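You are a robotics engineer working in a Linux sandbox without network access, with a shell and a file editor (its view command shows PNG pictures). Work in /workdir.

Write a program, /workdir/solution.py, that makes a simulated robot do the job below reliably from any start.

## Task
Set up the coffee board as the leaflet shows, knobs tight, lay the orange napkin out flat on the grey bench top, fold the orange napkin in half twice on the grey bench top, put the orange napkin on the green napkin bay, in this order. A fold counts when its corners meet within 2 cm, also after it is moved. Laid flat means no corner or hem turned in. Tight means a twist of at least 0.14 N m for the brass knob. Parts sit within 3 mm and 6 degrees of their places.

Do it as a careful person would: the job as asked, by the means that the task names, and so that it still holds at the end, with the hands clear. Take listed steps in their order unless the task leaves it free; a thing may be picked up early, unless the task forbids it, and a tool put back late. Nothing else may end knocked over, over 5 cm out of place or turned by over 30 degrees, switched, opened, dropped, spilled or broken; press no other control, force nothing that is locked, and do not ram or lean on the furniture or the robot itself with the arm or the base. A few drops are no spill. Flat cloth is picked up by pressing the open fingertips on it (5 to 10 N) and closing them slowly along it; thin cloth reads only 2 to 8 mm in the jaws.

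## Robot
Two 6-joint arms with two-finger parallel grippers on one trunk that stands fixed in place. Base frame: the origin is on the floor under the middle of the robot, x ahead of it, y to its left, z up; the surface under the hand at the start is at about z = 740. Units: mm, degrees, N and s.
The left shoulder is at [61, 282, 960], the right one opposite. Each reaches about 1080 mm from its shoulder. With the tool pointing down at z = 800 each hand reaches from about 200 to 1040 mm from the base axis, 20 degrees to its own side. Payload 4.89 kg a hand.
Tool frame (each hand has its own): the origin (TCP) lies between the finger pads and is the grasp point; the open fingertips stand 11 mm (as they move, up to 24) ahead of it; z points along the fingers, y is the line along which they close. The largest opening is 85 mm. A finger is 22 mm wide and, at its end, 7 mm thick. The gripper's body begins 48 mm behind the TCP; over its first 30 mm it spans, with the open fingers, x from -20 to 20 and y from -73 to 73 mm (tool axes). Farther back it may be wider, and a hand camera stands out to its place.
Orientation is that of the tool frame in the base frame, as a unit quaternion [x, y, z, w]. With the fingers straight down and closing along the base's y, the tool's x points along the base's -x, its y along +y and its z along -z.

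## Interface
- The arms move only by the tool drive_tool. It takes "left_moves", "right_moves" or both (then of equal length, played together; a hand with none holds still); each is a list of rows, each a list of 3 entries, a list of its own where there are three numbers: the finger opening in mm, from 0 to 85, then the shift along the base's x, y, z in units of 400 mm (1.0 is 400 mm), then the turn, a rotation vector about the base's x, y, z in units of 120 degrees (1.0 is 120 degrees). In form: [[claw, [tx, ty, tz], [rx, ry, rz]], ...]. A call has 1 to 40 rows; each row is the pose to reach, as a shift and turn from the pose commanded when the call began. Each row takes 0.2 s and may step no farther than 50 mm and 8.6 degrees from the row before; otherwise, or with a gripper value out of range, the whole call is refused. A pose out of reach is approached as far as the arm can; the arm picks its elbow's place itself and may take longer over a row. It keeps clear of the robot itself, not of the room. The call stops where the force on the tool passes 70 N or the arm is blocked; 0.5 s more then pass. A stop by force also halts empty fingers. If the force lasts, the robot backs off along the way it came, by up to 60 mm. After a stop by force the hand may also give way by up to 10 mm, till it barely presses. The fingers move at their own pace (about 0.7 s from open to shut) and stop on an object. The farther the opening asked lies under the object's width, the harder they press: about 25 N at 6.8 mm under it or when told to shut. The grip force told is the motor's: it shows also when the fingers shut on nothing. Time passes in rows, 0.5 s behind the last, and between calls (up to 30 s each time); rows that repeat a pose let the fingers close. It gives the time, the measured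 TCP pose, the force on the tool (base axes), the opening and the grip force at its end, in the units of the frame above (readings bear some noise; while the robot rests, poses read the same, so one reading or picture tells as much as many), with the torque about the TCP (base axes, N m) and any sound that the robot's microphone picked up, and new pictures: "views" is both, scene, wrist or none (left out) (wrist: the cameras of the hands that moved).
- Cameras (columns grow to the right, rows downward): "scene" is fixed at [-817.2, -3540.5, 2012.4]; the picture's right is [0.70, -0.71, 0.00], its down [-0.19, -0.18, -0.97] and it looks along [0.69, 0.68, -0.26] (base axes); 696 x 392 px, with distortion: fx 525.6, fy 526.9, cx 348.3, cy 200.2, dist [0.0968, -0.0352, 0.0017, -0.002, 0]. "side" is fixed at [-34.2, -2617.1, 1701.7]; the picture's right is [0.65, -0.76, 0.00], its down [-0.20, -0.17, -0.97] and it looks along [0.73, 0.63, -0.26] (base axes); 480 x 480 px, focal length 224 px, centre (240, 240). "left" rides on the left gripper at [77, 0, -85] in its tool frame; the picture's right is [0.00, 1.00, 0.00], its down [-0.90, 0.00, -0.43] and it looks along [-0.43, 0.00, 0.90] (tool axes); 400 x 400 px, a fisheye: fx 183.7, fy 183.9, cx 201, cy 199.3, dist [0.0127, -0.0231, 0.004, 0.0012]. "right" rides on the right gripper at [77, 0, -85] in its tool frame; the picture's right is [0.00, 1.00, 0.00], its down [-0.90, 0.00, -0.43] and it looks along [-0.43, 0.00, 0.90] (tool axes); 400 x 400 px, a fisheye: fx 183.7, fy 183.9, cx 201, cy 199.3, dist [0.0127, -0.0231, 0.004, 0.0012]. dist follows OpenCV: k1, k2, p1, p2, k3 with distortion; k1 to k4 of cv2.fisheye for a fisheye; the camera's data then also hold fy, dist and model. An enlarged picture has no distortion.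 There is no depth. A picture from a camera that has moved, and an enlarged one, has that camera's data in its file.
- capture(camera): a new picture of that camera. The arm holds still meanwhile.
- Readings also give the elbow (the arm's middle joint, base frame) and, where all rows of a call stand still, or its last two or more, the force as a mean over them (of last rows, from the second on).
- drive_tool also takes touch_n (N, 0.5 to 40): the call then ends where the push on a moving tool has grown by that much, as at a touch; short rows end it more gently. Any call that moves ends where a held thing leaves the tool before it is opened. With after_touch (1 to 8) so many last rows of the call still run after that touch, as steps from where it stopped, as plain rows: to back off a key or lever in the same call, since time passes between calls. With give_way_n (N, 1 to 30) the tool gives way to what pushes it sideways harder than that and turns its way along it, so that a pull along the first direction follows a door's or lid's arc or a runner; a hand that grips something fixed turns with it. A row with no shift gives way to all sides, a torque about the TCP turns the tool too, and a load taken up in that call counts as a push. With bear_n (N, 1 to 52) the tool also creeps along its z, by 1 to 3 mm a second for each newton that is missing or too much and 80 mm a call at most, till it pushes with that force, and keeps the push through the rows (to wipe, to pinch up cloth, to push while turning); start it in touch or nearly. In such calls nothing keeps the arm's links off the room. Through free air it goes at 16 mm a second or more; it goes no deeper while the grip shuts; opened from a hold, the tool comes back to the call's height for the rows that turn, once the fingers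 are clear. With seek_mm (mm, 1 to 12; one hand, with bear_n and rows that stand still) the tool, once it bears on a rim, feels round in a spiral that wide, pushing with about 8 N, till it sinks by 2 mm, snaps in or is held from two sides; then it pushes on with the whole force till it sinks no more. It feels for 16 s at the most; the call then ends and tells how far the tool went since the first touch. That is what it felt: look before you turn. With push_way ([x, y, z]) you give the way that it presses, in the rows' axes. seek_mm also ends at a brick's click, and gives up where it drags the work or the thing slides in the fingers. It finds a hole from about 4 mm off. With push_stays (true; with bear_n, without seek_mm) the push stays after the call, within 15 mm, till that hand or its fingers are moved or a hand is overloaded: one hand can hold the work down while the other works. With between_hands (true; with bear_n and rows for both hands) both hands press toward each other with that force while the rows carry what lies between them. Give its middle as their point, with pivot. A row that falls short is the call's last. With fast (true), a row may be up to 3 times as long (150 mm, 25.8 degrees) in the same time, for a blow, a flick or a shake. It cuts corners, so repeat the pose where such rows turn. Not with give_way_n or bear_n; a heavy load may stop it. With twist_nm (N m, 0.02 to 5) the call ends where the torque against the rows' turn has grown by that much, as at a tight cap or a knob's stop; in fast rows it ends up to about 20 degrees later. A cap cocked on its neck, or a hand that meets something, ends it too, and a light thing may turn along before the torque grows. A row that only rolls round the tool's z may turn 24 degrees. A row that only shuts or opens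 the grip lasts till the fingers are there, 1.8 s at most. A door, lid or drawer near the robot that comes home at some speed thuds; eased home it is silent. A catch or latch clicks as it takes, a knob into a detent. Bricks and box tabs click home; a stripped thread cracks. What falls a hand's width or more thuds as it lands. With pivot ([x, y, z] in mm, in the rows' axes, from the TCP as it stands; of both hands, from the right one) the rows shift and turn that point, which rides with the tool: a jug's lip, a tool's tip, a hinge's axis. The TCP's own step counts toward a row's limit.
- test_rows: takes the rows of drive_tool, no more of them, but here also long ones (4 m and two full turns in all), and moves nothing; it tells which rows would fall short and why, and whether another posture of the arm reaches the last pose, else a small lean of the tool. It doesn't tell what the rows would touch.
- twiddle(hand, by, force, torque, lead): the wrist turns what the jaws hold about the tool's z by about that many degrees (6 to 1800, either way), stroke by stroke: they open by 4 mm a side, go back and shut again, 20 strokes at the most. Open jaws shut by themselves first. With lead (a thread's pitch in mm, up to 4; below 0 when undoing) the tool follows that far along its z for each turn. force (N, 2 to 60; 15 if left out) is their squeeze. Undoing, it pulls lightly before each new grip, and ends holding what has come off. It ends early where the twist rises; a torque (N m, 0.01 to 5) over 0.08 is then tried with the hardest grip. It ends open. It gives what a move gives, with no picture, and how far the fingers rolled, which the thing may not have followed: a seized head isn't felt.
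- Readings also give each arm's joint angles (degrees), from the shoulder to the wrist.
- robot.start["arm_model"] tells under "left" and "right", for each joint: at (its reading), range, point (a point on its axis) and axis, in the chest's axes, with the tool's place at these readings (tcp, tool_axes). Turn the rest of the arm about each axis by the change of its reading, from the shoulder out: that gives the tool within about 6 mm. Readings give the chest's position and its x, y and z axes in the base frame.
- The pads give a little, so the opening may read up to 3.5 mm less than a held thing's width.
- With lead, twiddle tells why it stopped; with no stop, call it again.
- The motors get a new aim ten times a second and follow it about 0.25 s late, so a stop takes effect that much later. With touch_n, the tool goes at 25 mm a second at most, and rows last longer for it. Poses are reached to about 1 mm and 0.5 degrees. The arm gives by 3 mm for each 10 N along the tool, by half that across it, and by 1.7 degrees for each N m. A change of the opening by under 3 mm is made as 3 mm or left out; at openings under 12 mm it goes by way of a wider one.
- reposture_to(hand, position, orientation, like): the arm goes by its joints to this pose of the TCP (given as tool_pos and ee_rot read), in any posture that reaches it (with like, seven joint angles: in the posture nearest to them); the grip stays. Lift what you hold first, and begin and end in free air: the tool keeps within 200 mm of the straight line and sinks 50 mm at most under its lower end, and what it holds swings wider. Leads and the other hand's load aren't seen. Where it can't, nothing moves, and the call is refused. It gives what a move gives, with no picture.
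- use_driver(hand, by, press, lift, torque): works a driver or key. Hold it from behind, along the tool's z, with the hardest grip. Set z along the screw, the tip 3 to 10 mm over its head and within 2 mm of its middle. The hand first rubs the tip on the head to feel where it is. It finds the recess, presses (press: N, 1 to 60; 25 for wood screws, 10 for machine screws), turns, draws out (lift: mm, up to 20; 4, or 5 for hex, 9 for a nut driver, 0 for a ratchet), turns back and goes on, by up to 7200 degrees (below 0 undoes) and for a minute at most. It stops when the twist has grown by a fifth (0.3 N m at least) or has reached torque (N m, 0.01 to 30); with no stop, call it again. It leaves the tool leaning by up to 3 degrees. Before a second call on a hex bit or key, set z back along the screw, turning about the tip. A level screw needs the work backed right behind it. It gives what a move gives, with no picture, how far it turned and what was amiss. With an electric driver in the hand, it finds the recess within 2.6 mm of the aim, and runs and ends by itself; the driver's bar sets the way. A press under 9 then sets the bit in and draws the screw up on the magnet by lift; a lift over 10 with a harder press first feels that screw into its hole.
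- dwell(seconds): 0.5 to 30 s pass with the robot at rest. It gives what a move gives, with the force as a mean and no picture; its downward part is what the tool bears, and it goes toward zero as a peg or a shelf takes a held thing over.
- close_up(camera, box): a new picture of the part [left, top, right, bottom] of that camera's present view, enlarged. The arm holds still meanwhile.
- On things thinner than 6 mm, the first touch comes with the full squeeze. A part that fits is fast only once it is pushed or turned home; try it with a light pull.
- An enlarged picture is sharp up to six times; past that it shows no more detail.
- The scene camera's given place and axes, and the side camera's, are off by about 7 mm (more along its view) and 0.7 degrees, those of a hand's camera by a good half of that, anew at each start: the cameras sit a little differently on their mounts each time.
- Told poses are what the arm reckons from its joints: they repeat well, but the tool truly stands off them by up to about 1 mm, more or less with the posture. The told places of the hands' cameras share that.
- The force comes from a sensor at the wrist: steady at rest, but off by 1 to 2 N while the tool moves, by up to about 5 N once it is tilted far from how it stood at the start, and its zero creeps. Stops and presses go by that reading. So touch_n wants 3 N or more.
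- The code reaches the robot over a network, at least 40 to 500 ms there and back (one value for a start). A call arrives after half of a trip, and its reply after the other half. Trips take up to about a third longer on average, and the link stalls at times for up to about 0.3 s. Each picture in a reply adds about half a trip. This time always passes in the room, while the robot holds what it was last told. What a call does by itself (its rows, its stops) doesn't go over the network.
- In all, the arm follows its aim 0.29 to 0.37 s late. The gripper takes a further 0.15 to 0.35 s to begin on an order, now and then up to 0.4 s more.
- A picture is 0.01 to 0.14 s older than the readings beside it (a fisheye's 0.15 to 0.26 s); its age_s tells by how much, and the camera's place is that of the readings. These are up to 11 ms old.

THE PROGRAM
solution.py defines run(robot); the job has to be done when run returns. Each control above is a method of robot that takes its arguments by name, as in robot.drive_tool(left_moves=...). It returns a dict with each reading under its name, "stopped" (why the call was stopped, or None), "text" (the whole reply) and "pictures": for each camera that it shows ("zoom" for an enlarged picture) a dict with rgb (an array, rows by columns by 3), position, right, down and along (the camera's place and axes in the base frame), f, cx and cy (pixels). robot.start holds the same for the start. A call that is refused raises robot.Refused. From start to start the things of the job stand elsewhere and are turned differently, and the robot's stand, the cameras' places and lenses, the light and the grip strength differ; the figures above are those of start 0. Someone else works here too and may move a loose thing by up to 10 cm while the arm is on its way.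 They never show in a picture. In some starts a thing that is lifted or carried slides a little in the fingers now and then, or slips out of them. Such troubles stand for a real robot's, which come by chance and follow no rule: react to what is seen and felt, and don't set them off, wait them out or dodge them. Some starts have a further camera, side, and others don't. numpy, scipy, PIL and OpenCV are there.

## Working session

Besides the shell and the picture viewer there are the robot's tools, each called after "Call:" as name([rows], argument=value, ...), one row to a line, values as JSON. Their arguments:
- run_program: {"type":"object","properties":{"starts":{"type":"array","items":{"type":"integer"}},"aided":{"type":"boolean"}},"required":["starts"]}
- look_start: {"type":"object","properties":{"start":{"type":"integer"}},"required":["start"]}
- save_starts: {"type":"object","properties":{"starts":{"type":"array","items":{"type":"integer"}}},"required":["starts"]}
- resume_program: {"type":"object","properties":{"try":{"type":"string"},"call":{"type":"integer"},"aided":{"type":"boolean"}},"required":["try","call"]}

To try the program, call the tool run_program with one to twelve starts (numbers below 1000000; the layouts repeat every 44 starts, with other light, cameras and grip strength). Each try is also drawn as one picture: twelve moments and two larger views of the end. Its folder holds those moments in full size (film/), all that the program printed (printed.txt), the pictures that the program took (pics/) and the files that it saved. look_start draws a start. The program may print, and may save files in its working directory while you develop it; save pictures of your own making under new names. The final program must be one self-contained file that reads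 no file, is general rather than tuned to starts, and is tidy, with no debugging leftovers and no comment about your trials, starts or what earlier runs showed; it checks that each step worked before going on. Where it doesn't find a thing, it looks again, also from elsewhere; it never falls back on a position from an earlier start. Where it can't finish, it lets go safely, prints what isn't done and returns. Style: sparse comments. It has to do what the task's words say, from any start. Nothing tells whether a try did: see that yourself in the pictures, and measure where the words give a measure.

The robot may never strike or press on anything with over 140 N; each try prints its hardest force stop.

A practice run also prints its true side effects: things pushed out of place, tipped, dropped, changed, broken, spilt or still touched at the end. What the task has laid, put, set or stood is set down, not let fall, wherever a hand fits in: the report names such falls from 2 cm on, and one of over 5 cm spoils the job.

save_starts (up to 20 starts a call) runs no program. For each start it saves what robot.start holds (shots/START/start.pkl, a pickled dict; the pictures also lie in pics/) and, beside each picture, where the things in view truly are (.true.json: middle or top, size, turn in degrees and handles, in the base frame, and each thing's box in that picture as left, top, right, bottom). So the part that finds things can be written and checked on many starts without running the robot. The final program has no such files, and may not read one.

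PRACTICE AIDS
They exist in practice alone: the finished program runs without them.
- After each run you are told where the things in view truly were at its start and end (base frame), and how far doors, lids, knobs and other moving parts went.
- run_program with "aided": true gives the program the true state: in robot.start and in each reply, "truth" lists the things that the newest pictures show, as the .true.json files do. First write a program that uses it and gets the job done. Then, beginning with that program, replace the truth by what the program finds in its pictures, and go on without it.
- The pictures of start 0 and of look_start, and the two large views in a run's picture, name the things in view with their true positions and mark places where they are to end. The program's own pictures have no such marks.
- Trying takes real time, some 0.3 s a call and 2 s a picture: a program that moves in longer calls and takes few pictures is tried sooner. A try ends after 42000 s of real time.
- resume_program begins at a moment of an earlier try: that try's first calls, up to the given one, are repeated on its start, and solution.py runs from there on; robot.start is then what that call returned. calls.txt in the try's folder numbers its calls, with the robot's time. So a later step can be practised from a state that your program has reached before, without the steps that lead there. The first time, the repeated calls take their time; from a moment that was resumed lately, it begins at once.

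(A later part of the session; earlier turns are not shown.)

View /workdir/dev/m.png

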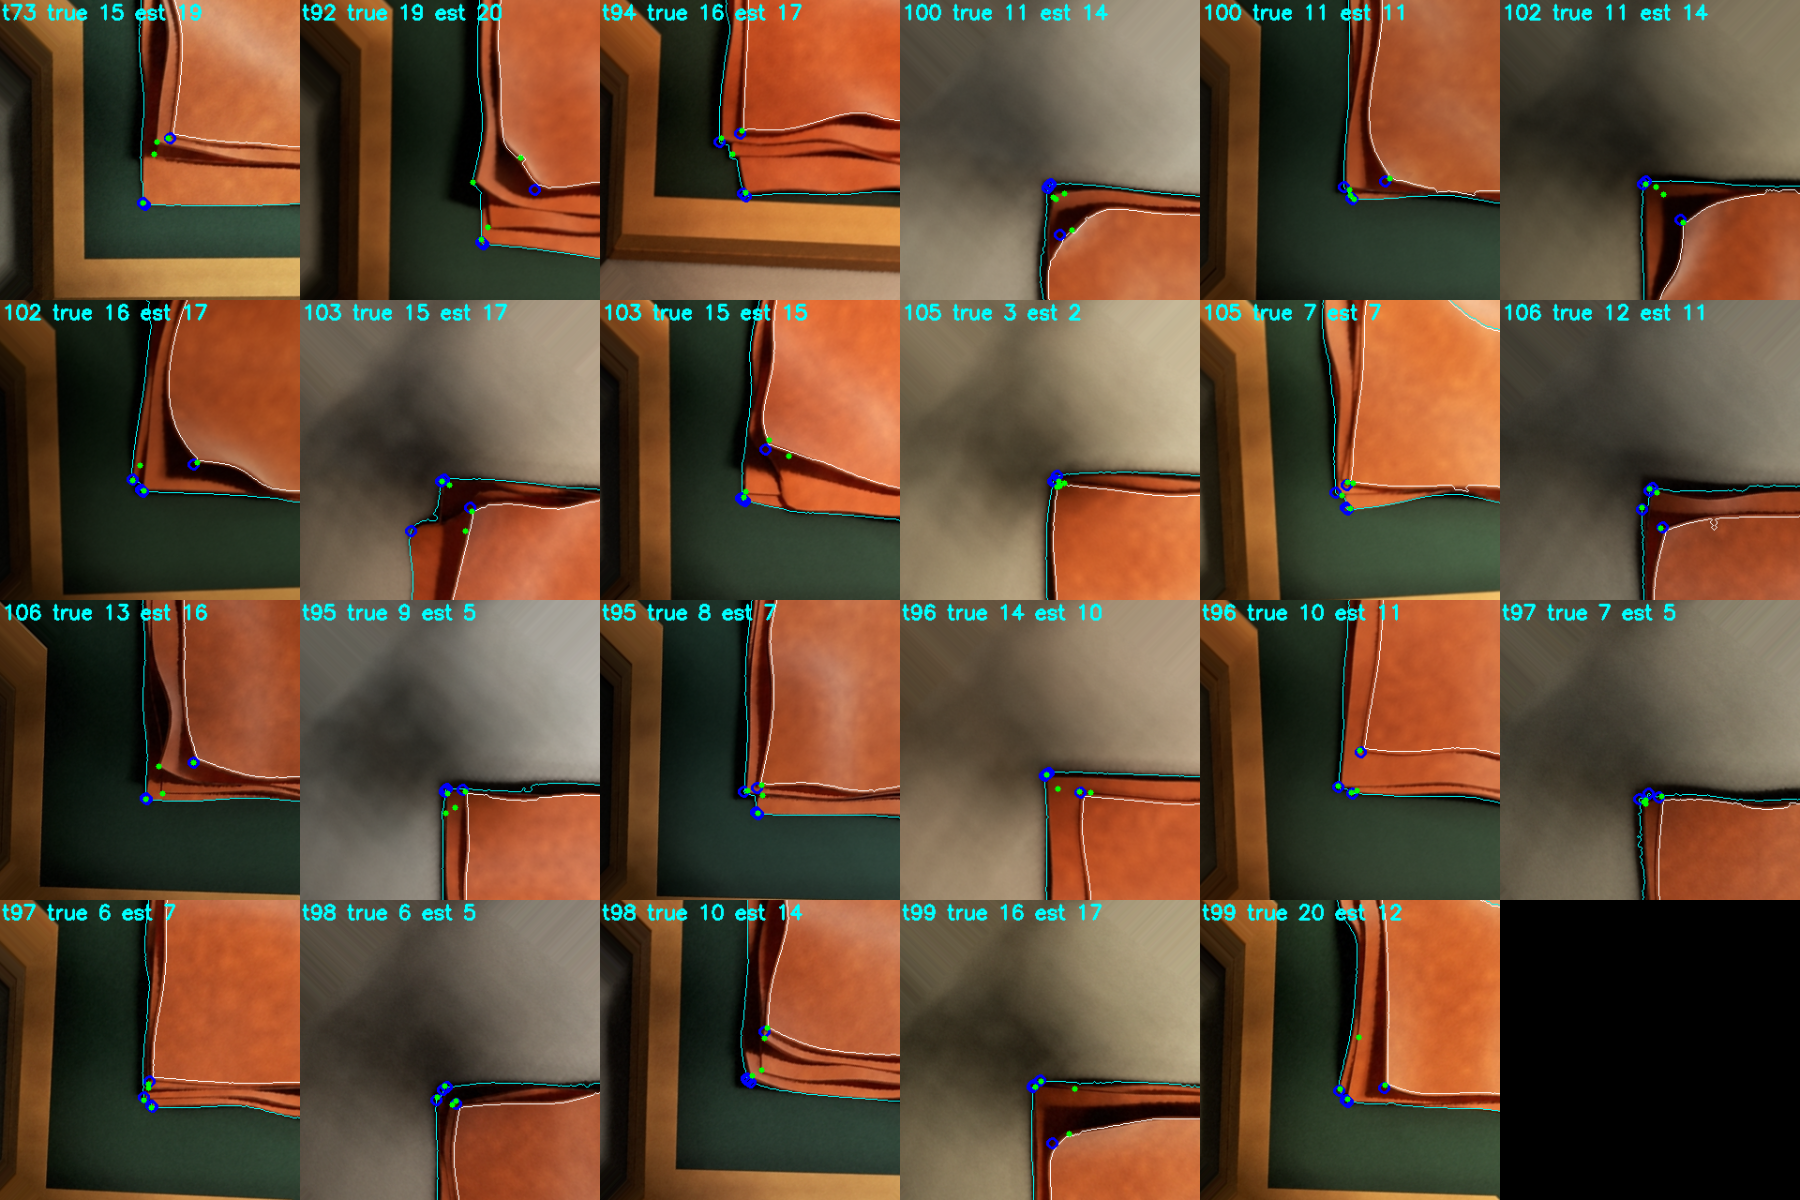

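```bash
cd /workdir && wc -l src/*.py solution.py
```

```text
   230 src/a_core.py
   165 src/b_view.py
   179 src/c_fit.py
   182 src/d_things.py
   239 src/e_scene.py
    97 src/f_moves.py
   157 src/f_search.py
   459 src/g_board.py
   331 src/h_cloth.py
   389 src/i_napkin.py
    51 src/j_job.py
  2396 solution.py
  4875 total
```

```bash
cd /workdir && cat src/h_cloth.py
```

```text
# ---------------------------------------------------------------- seeing cloth

SIDE = 272.0
QUARTERS = np.array([(-1, 1, 0), (1, 1, 0), (1, -1, 0), (-1, -1, 0)], float)  # near left, far left, far right, near right


def largest(mask):
    labels, count = ndimage.label(ndimage.binary_opening(mask))
    return ndimage.binary_fill_holes(labels == np.bincount(labels[labels > 0]).argmax()) if count else labels > 0


class Sheet:
    """The napkin as some pictures show it, laid out on the level that it lies on."""

    def __init__(self, scene, views, centre, reach=330, board=None):
        self.views, self.grid = views, Grid.around(centre, reach, 1.5)
        self.level = BENCH + (12 if board else 2)
        points = self.grid.points(self.level)
        ground = np.abs(board.place.local(points) - BAY)[..., :2].max(-1) < 88 if board else points[..., 0] > scene.front + 5
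        seen = [scene.open_to(view, points, [board]) & ground for view in views]
        self.masks = [largest(known & (likeness(view.tones(points), "orange") > 0.9)) for view, known in zip(views, seen)]
        self.mask = largest(np.any(self.masks, 0) & np.all([mask | ~known for mask, known in zip(self.masks, seen)], 0))
        self.share = self.mask.sum() * (self.grid.pitch / SIDE) ** 2
        if self.share < 0.04:
            raise Trouble("the napkin is not where it was")
        fringe = ndimage.binary_dilation(self.mask, iterations=2)
        self.overhangs, self.cut = (fringe & ~ground).sum() > 10, (fringe & ground & ~np.any(seen, 0)).sum() > 10
        self.depths = ndimage.distance_transform_edt(self.mask) * self.grid.pitch
        self.middle = at(points[self.mask].mean(0), BENCH)
        cells = max(cv2.findContours(self.mask.astype(np.uint8), cv2.RETR_EXTERNAL, cv2.CHAIN_APPROX_NONE)[0], key=len)[:, 0]
        line = self.grid.place(ndimage.gaussian_filter1d(cells[:, ::-1].astype(float), 1.0, 0, mode="wrap"), BENCH)
        run = np.cumsum(norm(line - np.roll(line, 1, 0)))
        line = np.column_stack([np.interp(np.arange(0, run[-1], 2.0), run, c, period=run[-1]) for c in line.T])
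        self.outline = line if np.cross(line, np.roll(line, -1, 0))[:, 2].sum() > 0 else line[::-1]
        centre, size, angle = cv2.minAreaRect(line[:, :2].astype(np.float32))
        self.place = Place(at(centre, BENCH), wrap(angle, 90))
        self.size = np.array(size[::-1] if round((angle - self.place.yaw) / 90) % 2 else size)

    def depth(self, points):
        """How far points lie inside the outline."""
        return self.grid.read(self.depths, np.reshape(points, (-1, 3)))

    def angles(self, span):
        """The outline's inner angle at each of its points, between its neighbours this far away."""
        ahead, behind = (np.roll(self.outline, by, 0) - self.outline for by in (-span // 2, span // 2))
        return (heading(behind.T) - heading(ahead.T)) % 360

    def tips(self):
        """Where on the outline it comes to a point, and at what angle."""
        angles = (self.angles(16) + self.angles(40)) / 2
        index = np.flatnonzero((angles < 150) & (angles <= ndimage.minimum_filter1d(angles, 25, mode="wrap")))
        return index, angles[index]

    def corner(self, guess, outward):
        """The farthest point of the cloth in that direction near the guess; two pictures give its height."""
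        found = []
        for view, mask in zip(self.views, self.masks):
            points = self.grid.place(np.argwhere(mask), self.level)
            points = points[norm((points - guess)[:, :2]) < 50]
            if len(points):
                far = points @ outward
                point = points[far > far.max() - 1.5].mean(0) + 0.7 * outward
                if view.shows(ring(point, 7, 8)).all():
                    found.append((point, (view.eye - point) / (view.eye[2] - self.level)))
        if not found:
            raise Trouble("a corner of the napkin is hidden")
        (a, up_a), (b, up_b) = found[0], found[-1]
        rise = np.clip((a - b) @ (up_b - up_a) / ((up_b - up_a) @ (up_b - up_a) + 1e-3), -1, 25)
        return (a + b + rise * (up_a + up_b)) / 2

    def corners(self):
        outwards = unit(self.place.rot.apply(QUARTERS))
        return np.array([self.corner(self.outline[(self.outline @ outward).argmax()], outward) for outward in outwards])

    def chamfers(self):
        """How far each corner falls short of the point where its two hems would meet."""
        shorts = []
        for outward in unit(self.place.rot.apply(QUARTERS)):
            line = np.roll(self.outline, -(self.outline @ outward).argmax(), 0)
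            hems = line[9:24], line[-24:-9]
            normals = [np.cross(hem[-1] - hem[0], UP)[:2] for hem in hems]
            meeting = np.linalg.lstsq(normals, [normal @ hem.mean(0)[:2] for normal, hem in zip(normals, hems)], rcond=0.05)[0]
            shorts.append((meeting - line[0, :2]) @ outward[:2])
        return np.array(shorts)

    def squareness(self):
        """The shortest side, and the bluntest corner's angle."""
        index = (self.outline @ self.place.rot.apply(QUARTERS).T).argmax(0)
        corners = self.outline[index]
        return norm(corners - np.roll(corners, 1, 0)).min(), self.angles(30)[index].max()


def gape(view, corner, bearing):
    """How far apart the layers' corners lie in a close view from outside, in which each hem shows as a dark line."""
    points = Grid.around(corner, 60, 0.25).points(corner[2])
    lines = 1.7 * ndimage.gaussian_laplace(np.log(view.rgb[..., 0] + 10), 1.3)
    tones = ndimage.gaussian_filter(view.tones(points), (1, 1, 0))
    cloth = largest(view.shows(points) & (tones[..., 1] > 0.3) & (tones[..., 1] + tones[..., 2] > -0.15))
    top = largest(ndimage.binary_erosion(cloth & (view.sample(view.project(points), lines) < LINE), iterations=2))
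    if not top.any():
        raise Trouble("the napkin's corners are hidden")
    tips = np.array([points[layer][(points[layer] @ way(bearing + by)).argmax()] + blur * way(bearing)
                     for layer, by, blur in ((cloth, -25, 0), (cloth, 0, 0), (cloth, 25, 0), (top, 0, 1.5))])
    gape.last = cloth, top, tips  #dev
    return norm(tips[:, None] - tips).max()


# ---------------------------------------------------------------- moving the hands on cloth

def fingertips(point, height=0.0, opening=0.0):
    """The TCP that puts the upright fingertips this high over a point of the bench."""
    return at(point, BENCH + height + tip(opening))


def bulk(hand, pos, turn, opening=0.0):
    """The hand, wrist and forearm as balls (x, y, z, radius)."""
    rot, half = frame(*turn), opening / 2
    balls = np.array([(0, 0, 10, 14 + half), (0, 0, -35, 36 + half), (0, 39 + half / 4, -62, 27), (0, -39 - half / 4, -62, 27),
                      (-35, 0, -100, 28), (45, 0, -100, 28), (80, 0, -100, 26), (0, 0, -150, 48), (0, 0, -hand.length, 64)], float)
    balls[:, :3] = rot.apply(balls[:, :3]) + pos
    joint = hand.posture(pos, rot)[3]
    back = unit(hand.base + 450 * UP - joint)
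    arm = [(*point, 62) for point in ((joint + balls[-1, :3]) / 2, joint, joint + 110 * back, joint + 220 * back)]
    return np.r_[balls, arm]


def hands_apart(poses, opening):
    """The gap between the two arms in these poses."""
    a, b = (bulk(hand, pos, turn, opening) for hand, (pos, turn) in poses.items())
    return (norm(a[:, None, :3] - b[:, :3]) - a[:, None, 3] - b[:, 3]).min()


def arm_room(scene, hand, pos, turn):
    """The gap between the wrist or forearm and the nearest thing."""
    balls = bulk(hand, pos, turn)[7:]
    return min((np.hypot(*np.maximum(thing.gaps(balls[:, :3]), 0)) - balls[:, 3:]).min() for thing in scene.things)


def move(stops, step=48.0):
    """Takes one hand or both through their stops, and makes sure that they got there."""
    hand, options = next(iter(stops)), dict(step=step, on_cloth=True)
    guarded(hand.bot.together(*map(stops.get, hand.bot.hands), **options) if len(stops) == 2 else hand.go(*stops[hand], **options))
    for hand, own in stops.items():
        goals = [stop[0] for stop in own if stop[0] is not None]
        if goals and norm(hand.pos - goals[-1]) > 12:
            log('SHORT', hand.name, hand.pos, goals[-1], hand.turn, hand.bot.now[hand.name + '_joint angles'])  #dev
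            raise Trouble(f"the {hand.name} hand did not get to its place")


def bring(scene, poses, opening):
    """Brings one hand or both to poses (position, turn); a hand with none makes way."""
    for hand in poses if len(poses) == 1 else ():
        if abs(hand.other.pos[1] - poses[hand][0][1]) < 400 or abs(hand.other.pos[1] - hand.pos[1]) < 250:
            park(scene, hand.other)
    move({hand: way_to(scene, hand, pos, turn, opening) for hand, (pos, turn) in poses.items()})


def look(scene, reach=240):
    """Finds the napkin on the bench, with one camera on either side above it."""
    spots = [(scene.front + 170, scene.one(BOARD).place.pos[1] + y) for y in (-400, -650, -150, 100)]
    for _ in range(8):
        centre = at(scene.napkin, BENCH)
        above = at(np.maximum(centre + [20, 0, 0], [scene.front + 100, -np.inf, 0]), 1040)
        bring(scene, {hand: (within_reach(hand, above + [0, 150 * hand.side, 0], (0, 0)), (0, 0)) for hand in scene.bot.hands}, 85)
        try:
            sheet = Sheet(scene, [close_up(hand, ring(centre, reach)) for hand in scene.bot.hands], centre, reach + 90)
            scene.napkin = sheet.middle
            if not sheet.cut or reach > 300:
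                return sheet
        except Trouble:
            if reach > 300:
                scene.napkin, spots = spots[0], spots[1:] + spots[:1]
        reach = min(reach + 110, 320)
    raise Lost("the napkin is not to be found on the bench")


def touch_down(scene, pins, opening, height=50, level=0.0):
    """Stands the fingertips just over the cloth; pins gives each hand its point and yaw."""
    bring(scene, {hand: (fingertips(point, level + height), (yaw, 0)) for hand, (point, yaw) in pins.items()}, opening)
    move({hand: [(fingertips(point, level + 3, opening),), (None,)] for hand, (point, _) in pins.items()}, step=20)


def bear(paths, force):
    """Presses down along paths of (opening, level shift, turn)."""
    for hand, rows in paths.items():
        hand.claw, hand.turn[0] = float(rows[-1][0]), hand.turn[0] + rows[-1][2]
    moves = {hand.name + "_moves": [[float(claw), list(at(shift, 0) / 400), [0, 0, turn / 120]] for claw, shift, turn in rows]
             for hand, rows in paths.items()}
    guarded(hand.bot.call("drive_tool", **moves, bear_n=force))


def lift_off(hands, height=60):
    move({hand: [(hand.pos + 14 * UP,), (hand.pos + height * UP,)] for hand in hands}, step=15)


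def ramp(count):
    """Shares of a move in so many steps, with a rest before and after."""
    count = int(np.clip(np.ceil(count), 1, 35))
    return np.r_[0, 0, 0, np.arange(1, count + 1) / count, 1, 1]


def slide(scene, sheet, centre, goal, turn=0.0, hand=None):
    """Presses on the napkin and takes it along: its point centre goes to the goal, and it turns about it."""
    centre, goal = at(centre, BENCH), at(goal, BENCH)
    count = int(norm(goal - centre) / 330) + 1
    best = (-np.inf,)
    spots = sheet.grid.points(BENCH)[::5, ::5][sheet.mask[::5, ::5]]
    ends = goal + spin(turn).apply(spots - centre)
    lead = (spots - sheet.middle) @ (goal - centre) / (norm(goal - centre) + 3 * abs(turn) + 1e-6)
    for yaw in np.arange(-75, 91, 15.0):
        firm = np.min([sheet.depth(spots + by * way(yaw + 90)) for by in (-44, 44)], 0)
        merit = 4 * np.minimum(firm, 24) + 0.3 * lead - 0.2 * norm(spots - sheet.middle) - abs(yaw + turn / 2) / 30
        merit -= 5 * np.maximum(scene.front + 22 + 44 * abs(way(yaw + turn)[1]) - ends[:, 0], 0)
        best = max(best, (merit.max(), yaw, merit.argmax()))
    _, yaw, k = best
    ways = [(spots[k], yaw), (ends[k], yaw + turn)]
    hand = hand or max(scene.bot.hands, key=lambda hand: min(hand.posture(fingertips(p), frame(y))[0] for p, y in ways))
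    touch_down(scene, {hand: ways[0]}, 80, 75)
    for part in range(count):
        shares = (part + ramp(max(norm(ends[k] - spots[k]) / 10, abs(turn) / 6) / count)) / count
        path = [centre + (goal - centre) * s + spin(turn * s).apply(spots[k] - centre) for s in shares]
        bear({hand: [(80, point - path[0], turn * (s - shares[0])) for point, s in zip(path, shares)]}, 4)
    lift_off([hand])
    scene.napkin, scene.hems = goal + spin(turn).apply(sheet.middle - centre), scene.hems + turn


def pull(scene, paths, turns):
    """Both hands press on the napkin and take two of its points along their paths, turning as they go."""
    hands = scene.bot.hands
    touch_down(scene, {hand: (path[0], -turns[-1] / 2) for hand, path in zip(hands, paths)}, 16)
    bear({hand: [(16, point - path[0], turn) for point, turn in zip(path, turns)] for hand, path in zip(hands, paths)}, 5)
    log('  pull', turns[-1], [hand.force for hand in hands])  #dev
    lift_off(hands)


def wipe_hem(scene, sheet):
    """Slides the near hem over the bench's edge and back, which unrolls whatever is tucked under it."""
    hand, centre = scene.bot.right, sheet.place.pos
    for lead, goal in ((-25, scene.front + sheet.size[0] / 2 - 65), (sheet.size[0] / 2 - 55, workplace(scene)[0])):
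        shift = np.array([goal - centre[0], 0, 0])
        touch_down(scene, {hand: (centre + [lead, 0, 0], 0)}, 80)
        bear({hand: [(80, s * shift, 0) for s in ramp(norm(shift) / 11)]}, 4)
        lift_off([hand])
        scene.napkin = centre = centre + shift


def has_cloth(hand):
    return hand.claw == 0 and 0.7 < hand.width < 14


def check_cloth(hands):
    if not all(map(has_cloth, hands)):
        raise Trouble("the napkin slipped out of the fingers")


def pinch(scene, nips, opening, level=0.0):
    """Gathers the cloth under the fingertips; where there is room the inner finger stays, so as not to pull against the other hand."""
    inward = {hand: way(yaw - 90 * hand.side) for hand, (_, yaw) in nips.items()}
    creep = (len(nips) - 1) / 2
    while creep > 0 and hands_apart({hand: (fingertips(point + creep * opening * inward[hand]), (yaw, 0))
                                     for hand, (point, yaw) in nips.items()}, 0) < 0:
        creep -= 0.0625
    touch_down(scene, nips, opening, level=level)
    claws = [opening] * 5 + list(range(opening - 4, 2, -4)) + [0] * 4
    bear({hand: [(claw, inward[hand] * (opening - claw) * creep, 0) for claw in claws] for hand in nips}, 7)
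    move({hand: [(hand.pos + 14 * UP,), (None,)] for hand in nips}, step=7)
    log('  pinch', opening, creep, [(hand.name, hand.width, hand.force[1]) for hand in nips])  #dev


def tauten(bot, most):
    """Draws the hands apart until the cloth between them is tight; tells how far they went in all."""
    across, before = unit(at(bot.left.pos - bot.right.pos, 0)), norm(bot.left.pos - bot.right.pos)
    steps = np.linspace(0, most / 2, int(np.clip(most / 4, 2, 40)) + 1)[1:]
    bot.call("drive_tool", **{hand.name + "_moves": [[0, list(across * hand.side * step / 400), [0, 0, 0]] for step in steps]
                              for hand in bot.hands}, touch_n=3)
    log('  taut', before, norm(bot.left.pos - bot.right.pos), [(hand.width, hand.force[1]) for hand in bot.hands])  #dev
    return norm(bot.left.pos - bot.right.pos) - before


def carry(bot, stops, step=35.0):
    """Moves the cloth between the upright hands through stops (x, y, fingertip height), turning it to face ahead."""
    across, middle = at(bot.left.pos - bot.right.pos, 0), (bot.left.pos + bot.right.pos) / 2
    now, paths = np.r_[middle - fingertips((0, 0)), heading(across) - 90], {hand: [] for hand in bot.hands}
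    first = now[3]
    for stop in stops:
        goal = np.r_[stop, 0]
        for state in np.linspace(now, goal, int(abs(now[3]) / 12) + 2)[1:]:
            for hand in bot.hands:
                point = at(state, 0) + hand.side * norm(across) / 2 * way(state[3] + 90)
                paths[hand].append((fingertips(point, state[2]), (hand.turn[0] + state[3] - first, 0)))
        now = goal
    move({hand: path + [(None,)] for hand, path in paths.items()}, step=step)


def slip_out(hand, opened):
    """Opens the fingers to this stop, and draws them lengthwise from under the cloth."""
    move({hand: [opened] + [(None,)] * 3})
    move({hand: [(hand.pos - hand.rot.apply(50 * UP),)]}, step=12)


def stand_up(hands):
    move({hand: [(at(hand.pos, max(hand.pos[2], 900)),), (at(hand.pos, max(hand.pos[2], 960)), (0, 0, 0))] for hand in hands})


# ---------------------------------------------------------------- gripping cloth by its faces

def sidelong(hand, point, height, flip=0.0, opening=0.0):
    """The stop that puts the lower pad's tip there, the hand lying along the bench's edge; flip 1 turns it over."""
    across = np.interp(point[1] * hand.side, (-190, -90), (1, 0))  # reaching across, the wrist nears the bench and its stop
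    turn = (-hand.side * (76 + 28 * flip), 54 - 5 * across, -hand.side * (90 + (165 - 12 * across) * flip))
    below = frame(*turn[:2]).apply([opening / 2, 0, tip(opening)])
    return at(point, BENCH + height) - below, turn, opening


def scoop(scene, corners, depth):
    """Takes corners that hang over the bench's front edge between the pads; tells where the pads' tips are."""
    tips = {hand: np.array([scene.front - 13, corner[1] - hand.side * depth, BENCH]) for hand, corner in corners.items()}
    clear = {hand: point + [0, hand.side * (depth + 25), 0] for hand, point in tips.items()}
    halfway = {hand: (at(point + [20, 45 * hand.side, 0], 900), (-41 * hand.side, 25, -45 * hand.side)) for hand, point in clear.items()}
    bring(scene, halfway, 78)
    move({hand: [sidelong(hand, point, 50, 0, 78), (None,)] for hand, point in clear.items()}, step=40)
    move({hand: [sidelong(hand, clear[hand], -44, 0, 78), sidelong(hand, point, -44, 0, 78), (None,)]
          for hand, point in tips.items()}, step=15)
    move({hand: [sidelong(hand, point, 0, 0, 78), (None,)] +
          [sidelong(hand, point, 2, 0, opening) for opening in (64, 50, 37, 24, 12, 0, 0, 0, 0)]
          for hand, point in tips.items()}, step=8)
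    log('  scoop', [(hand.width, hand.force) for hand in tips])  #dev
    if not all(map(has_cloth, tips)):
        move({hand: [sidelong(hand, point, 0, 0, 78)] * 4 + [sidelong(hand, point, -30, 0, 78)] for hand, point in tips.items()}, step=15)
        raise Trouble("a corner of the napkin missed the pads")
    return tips
```

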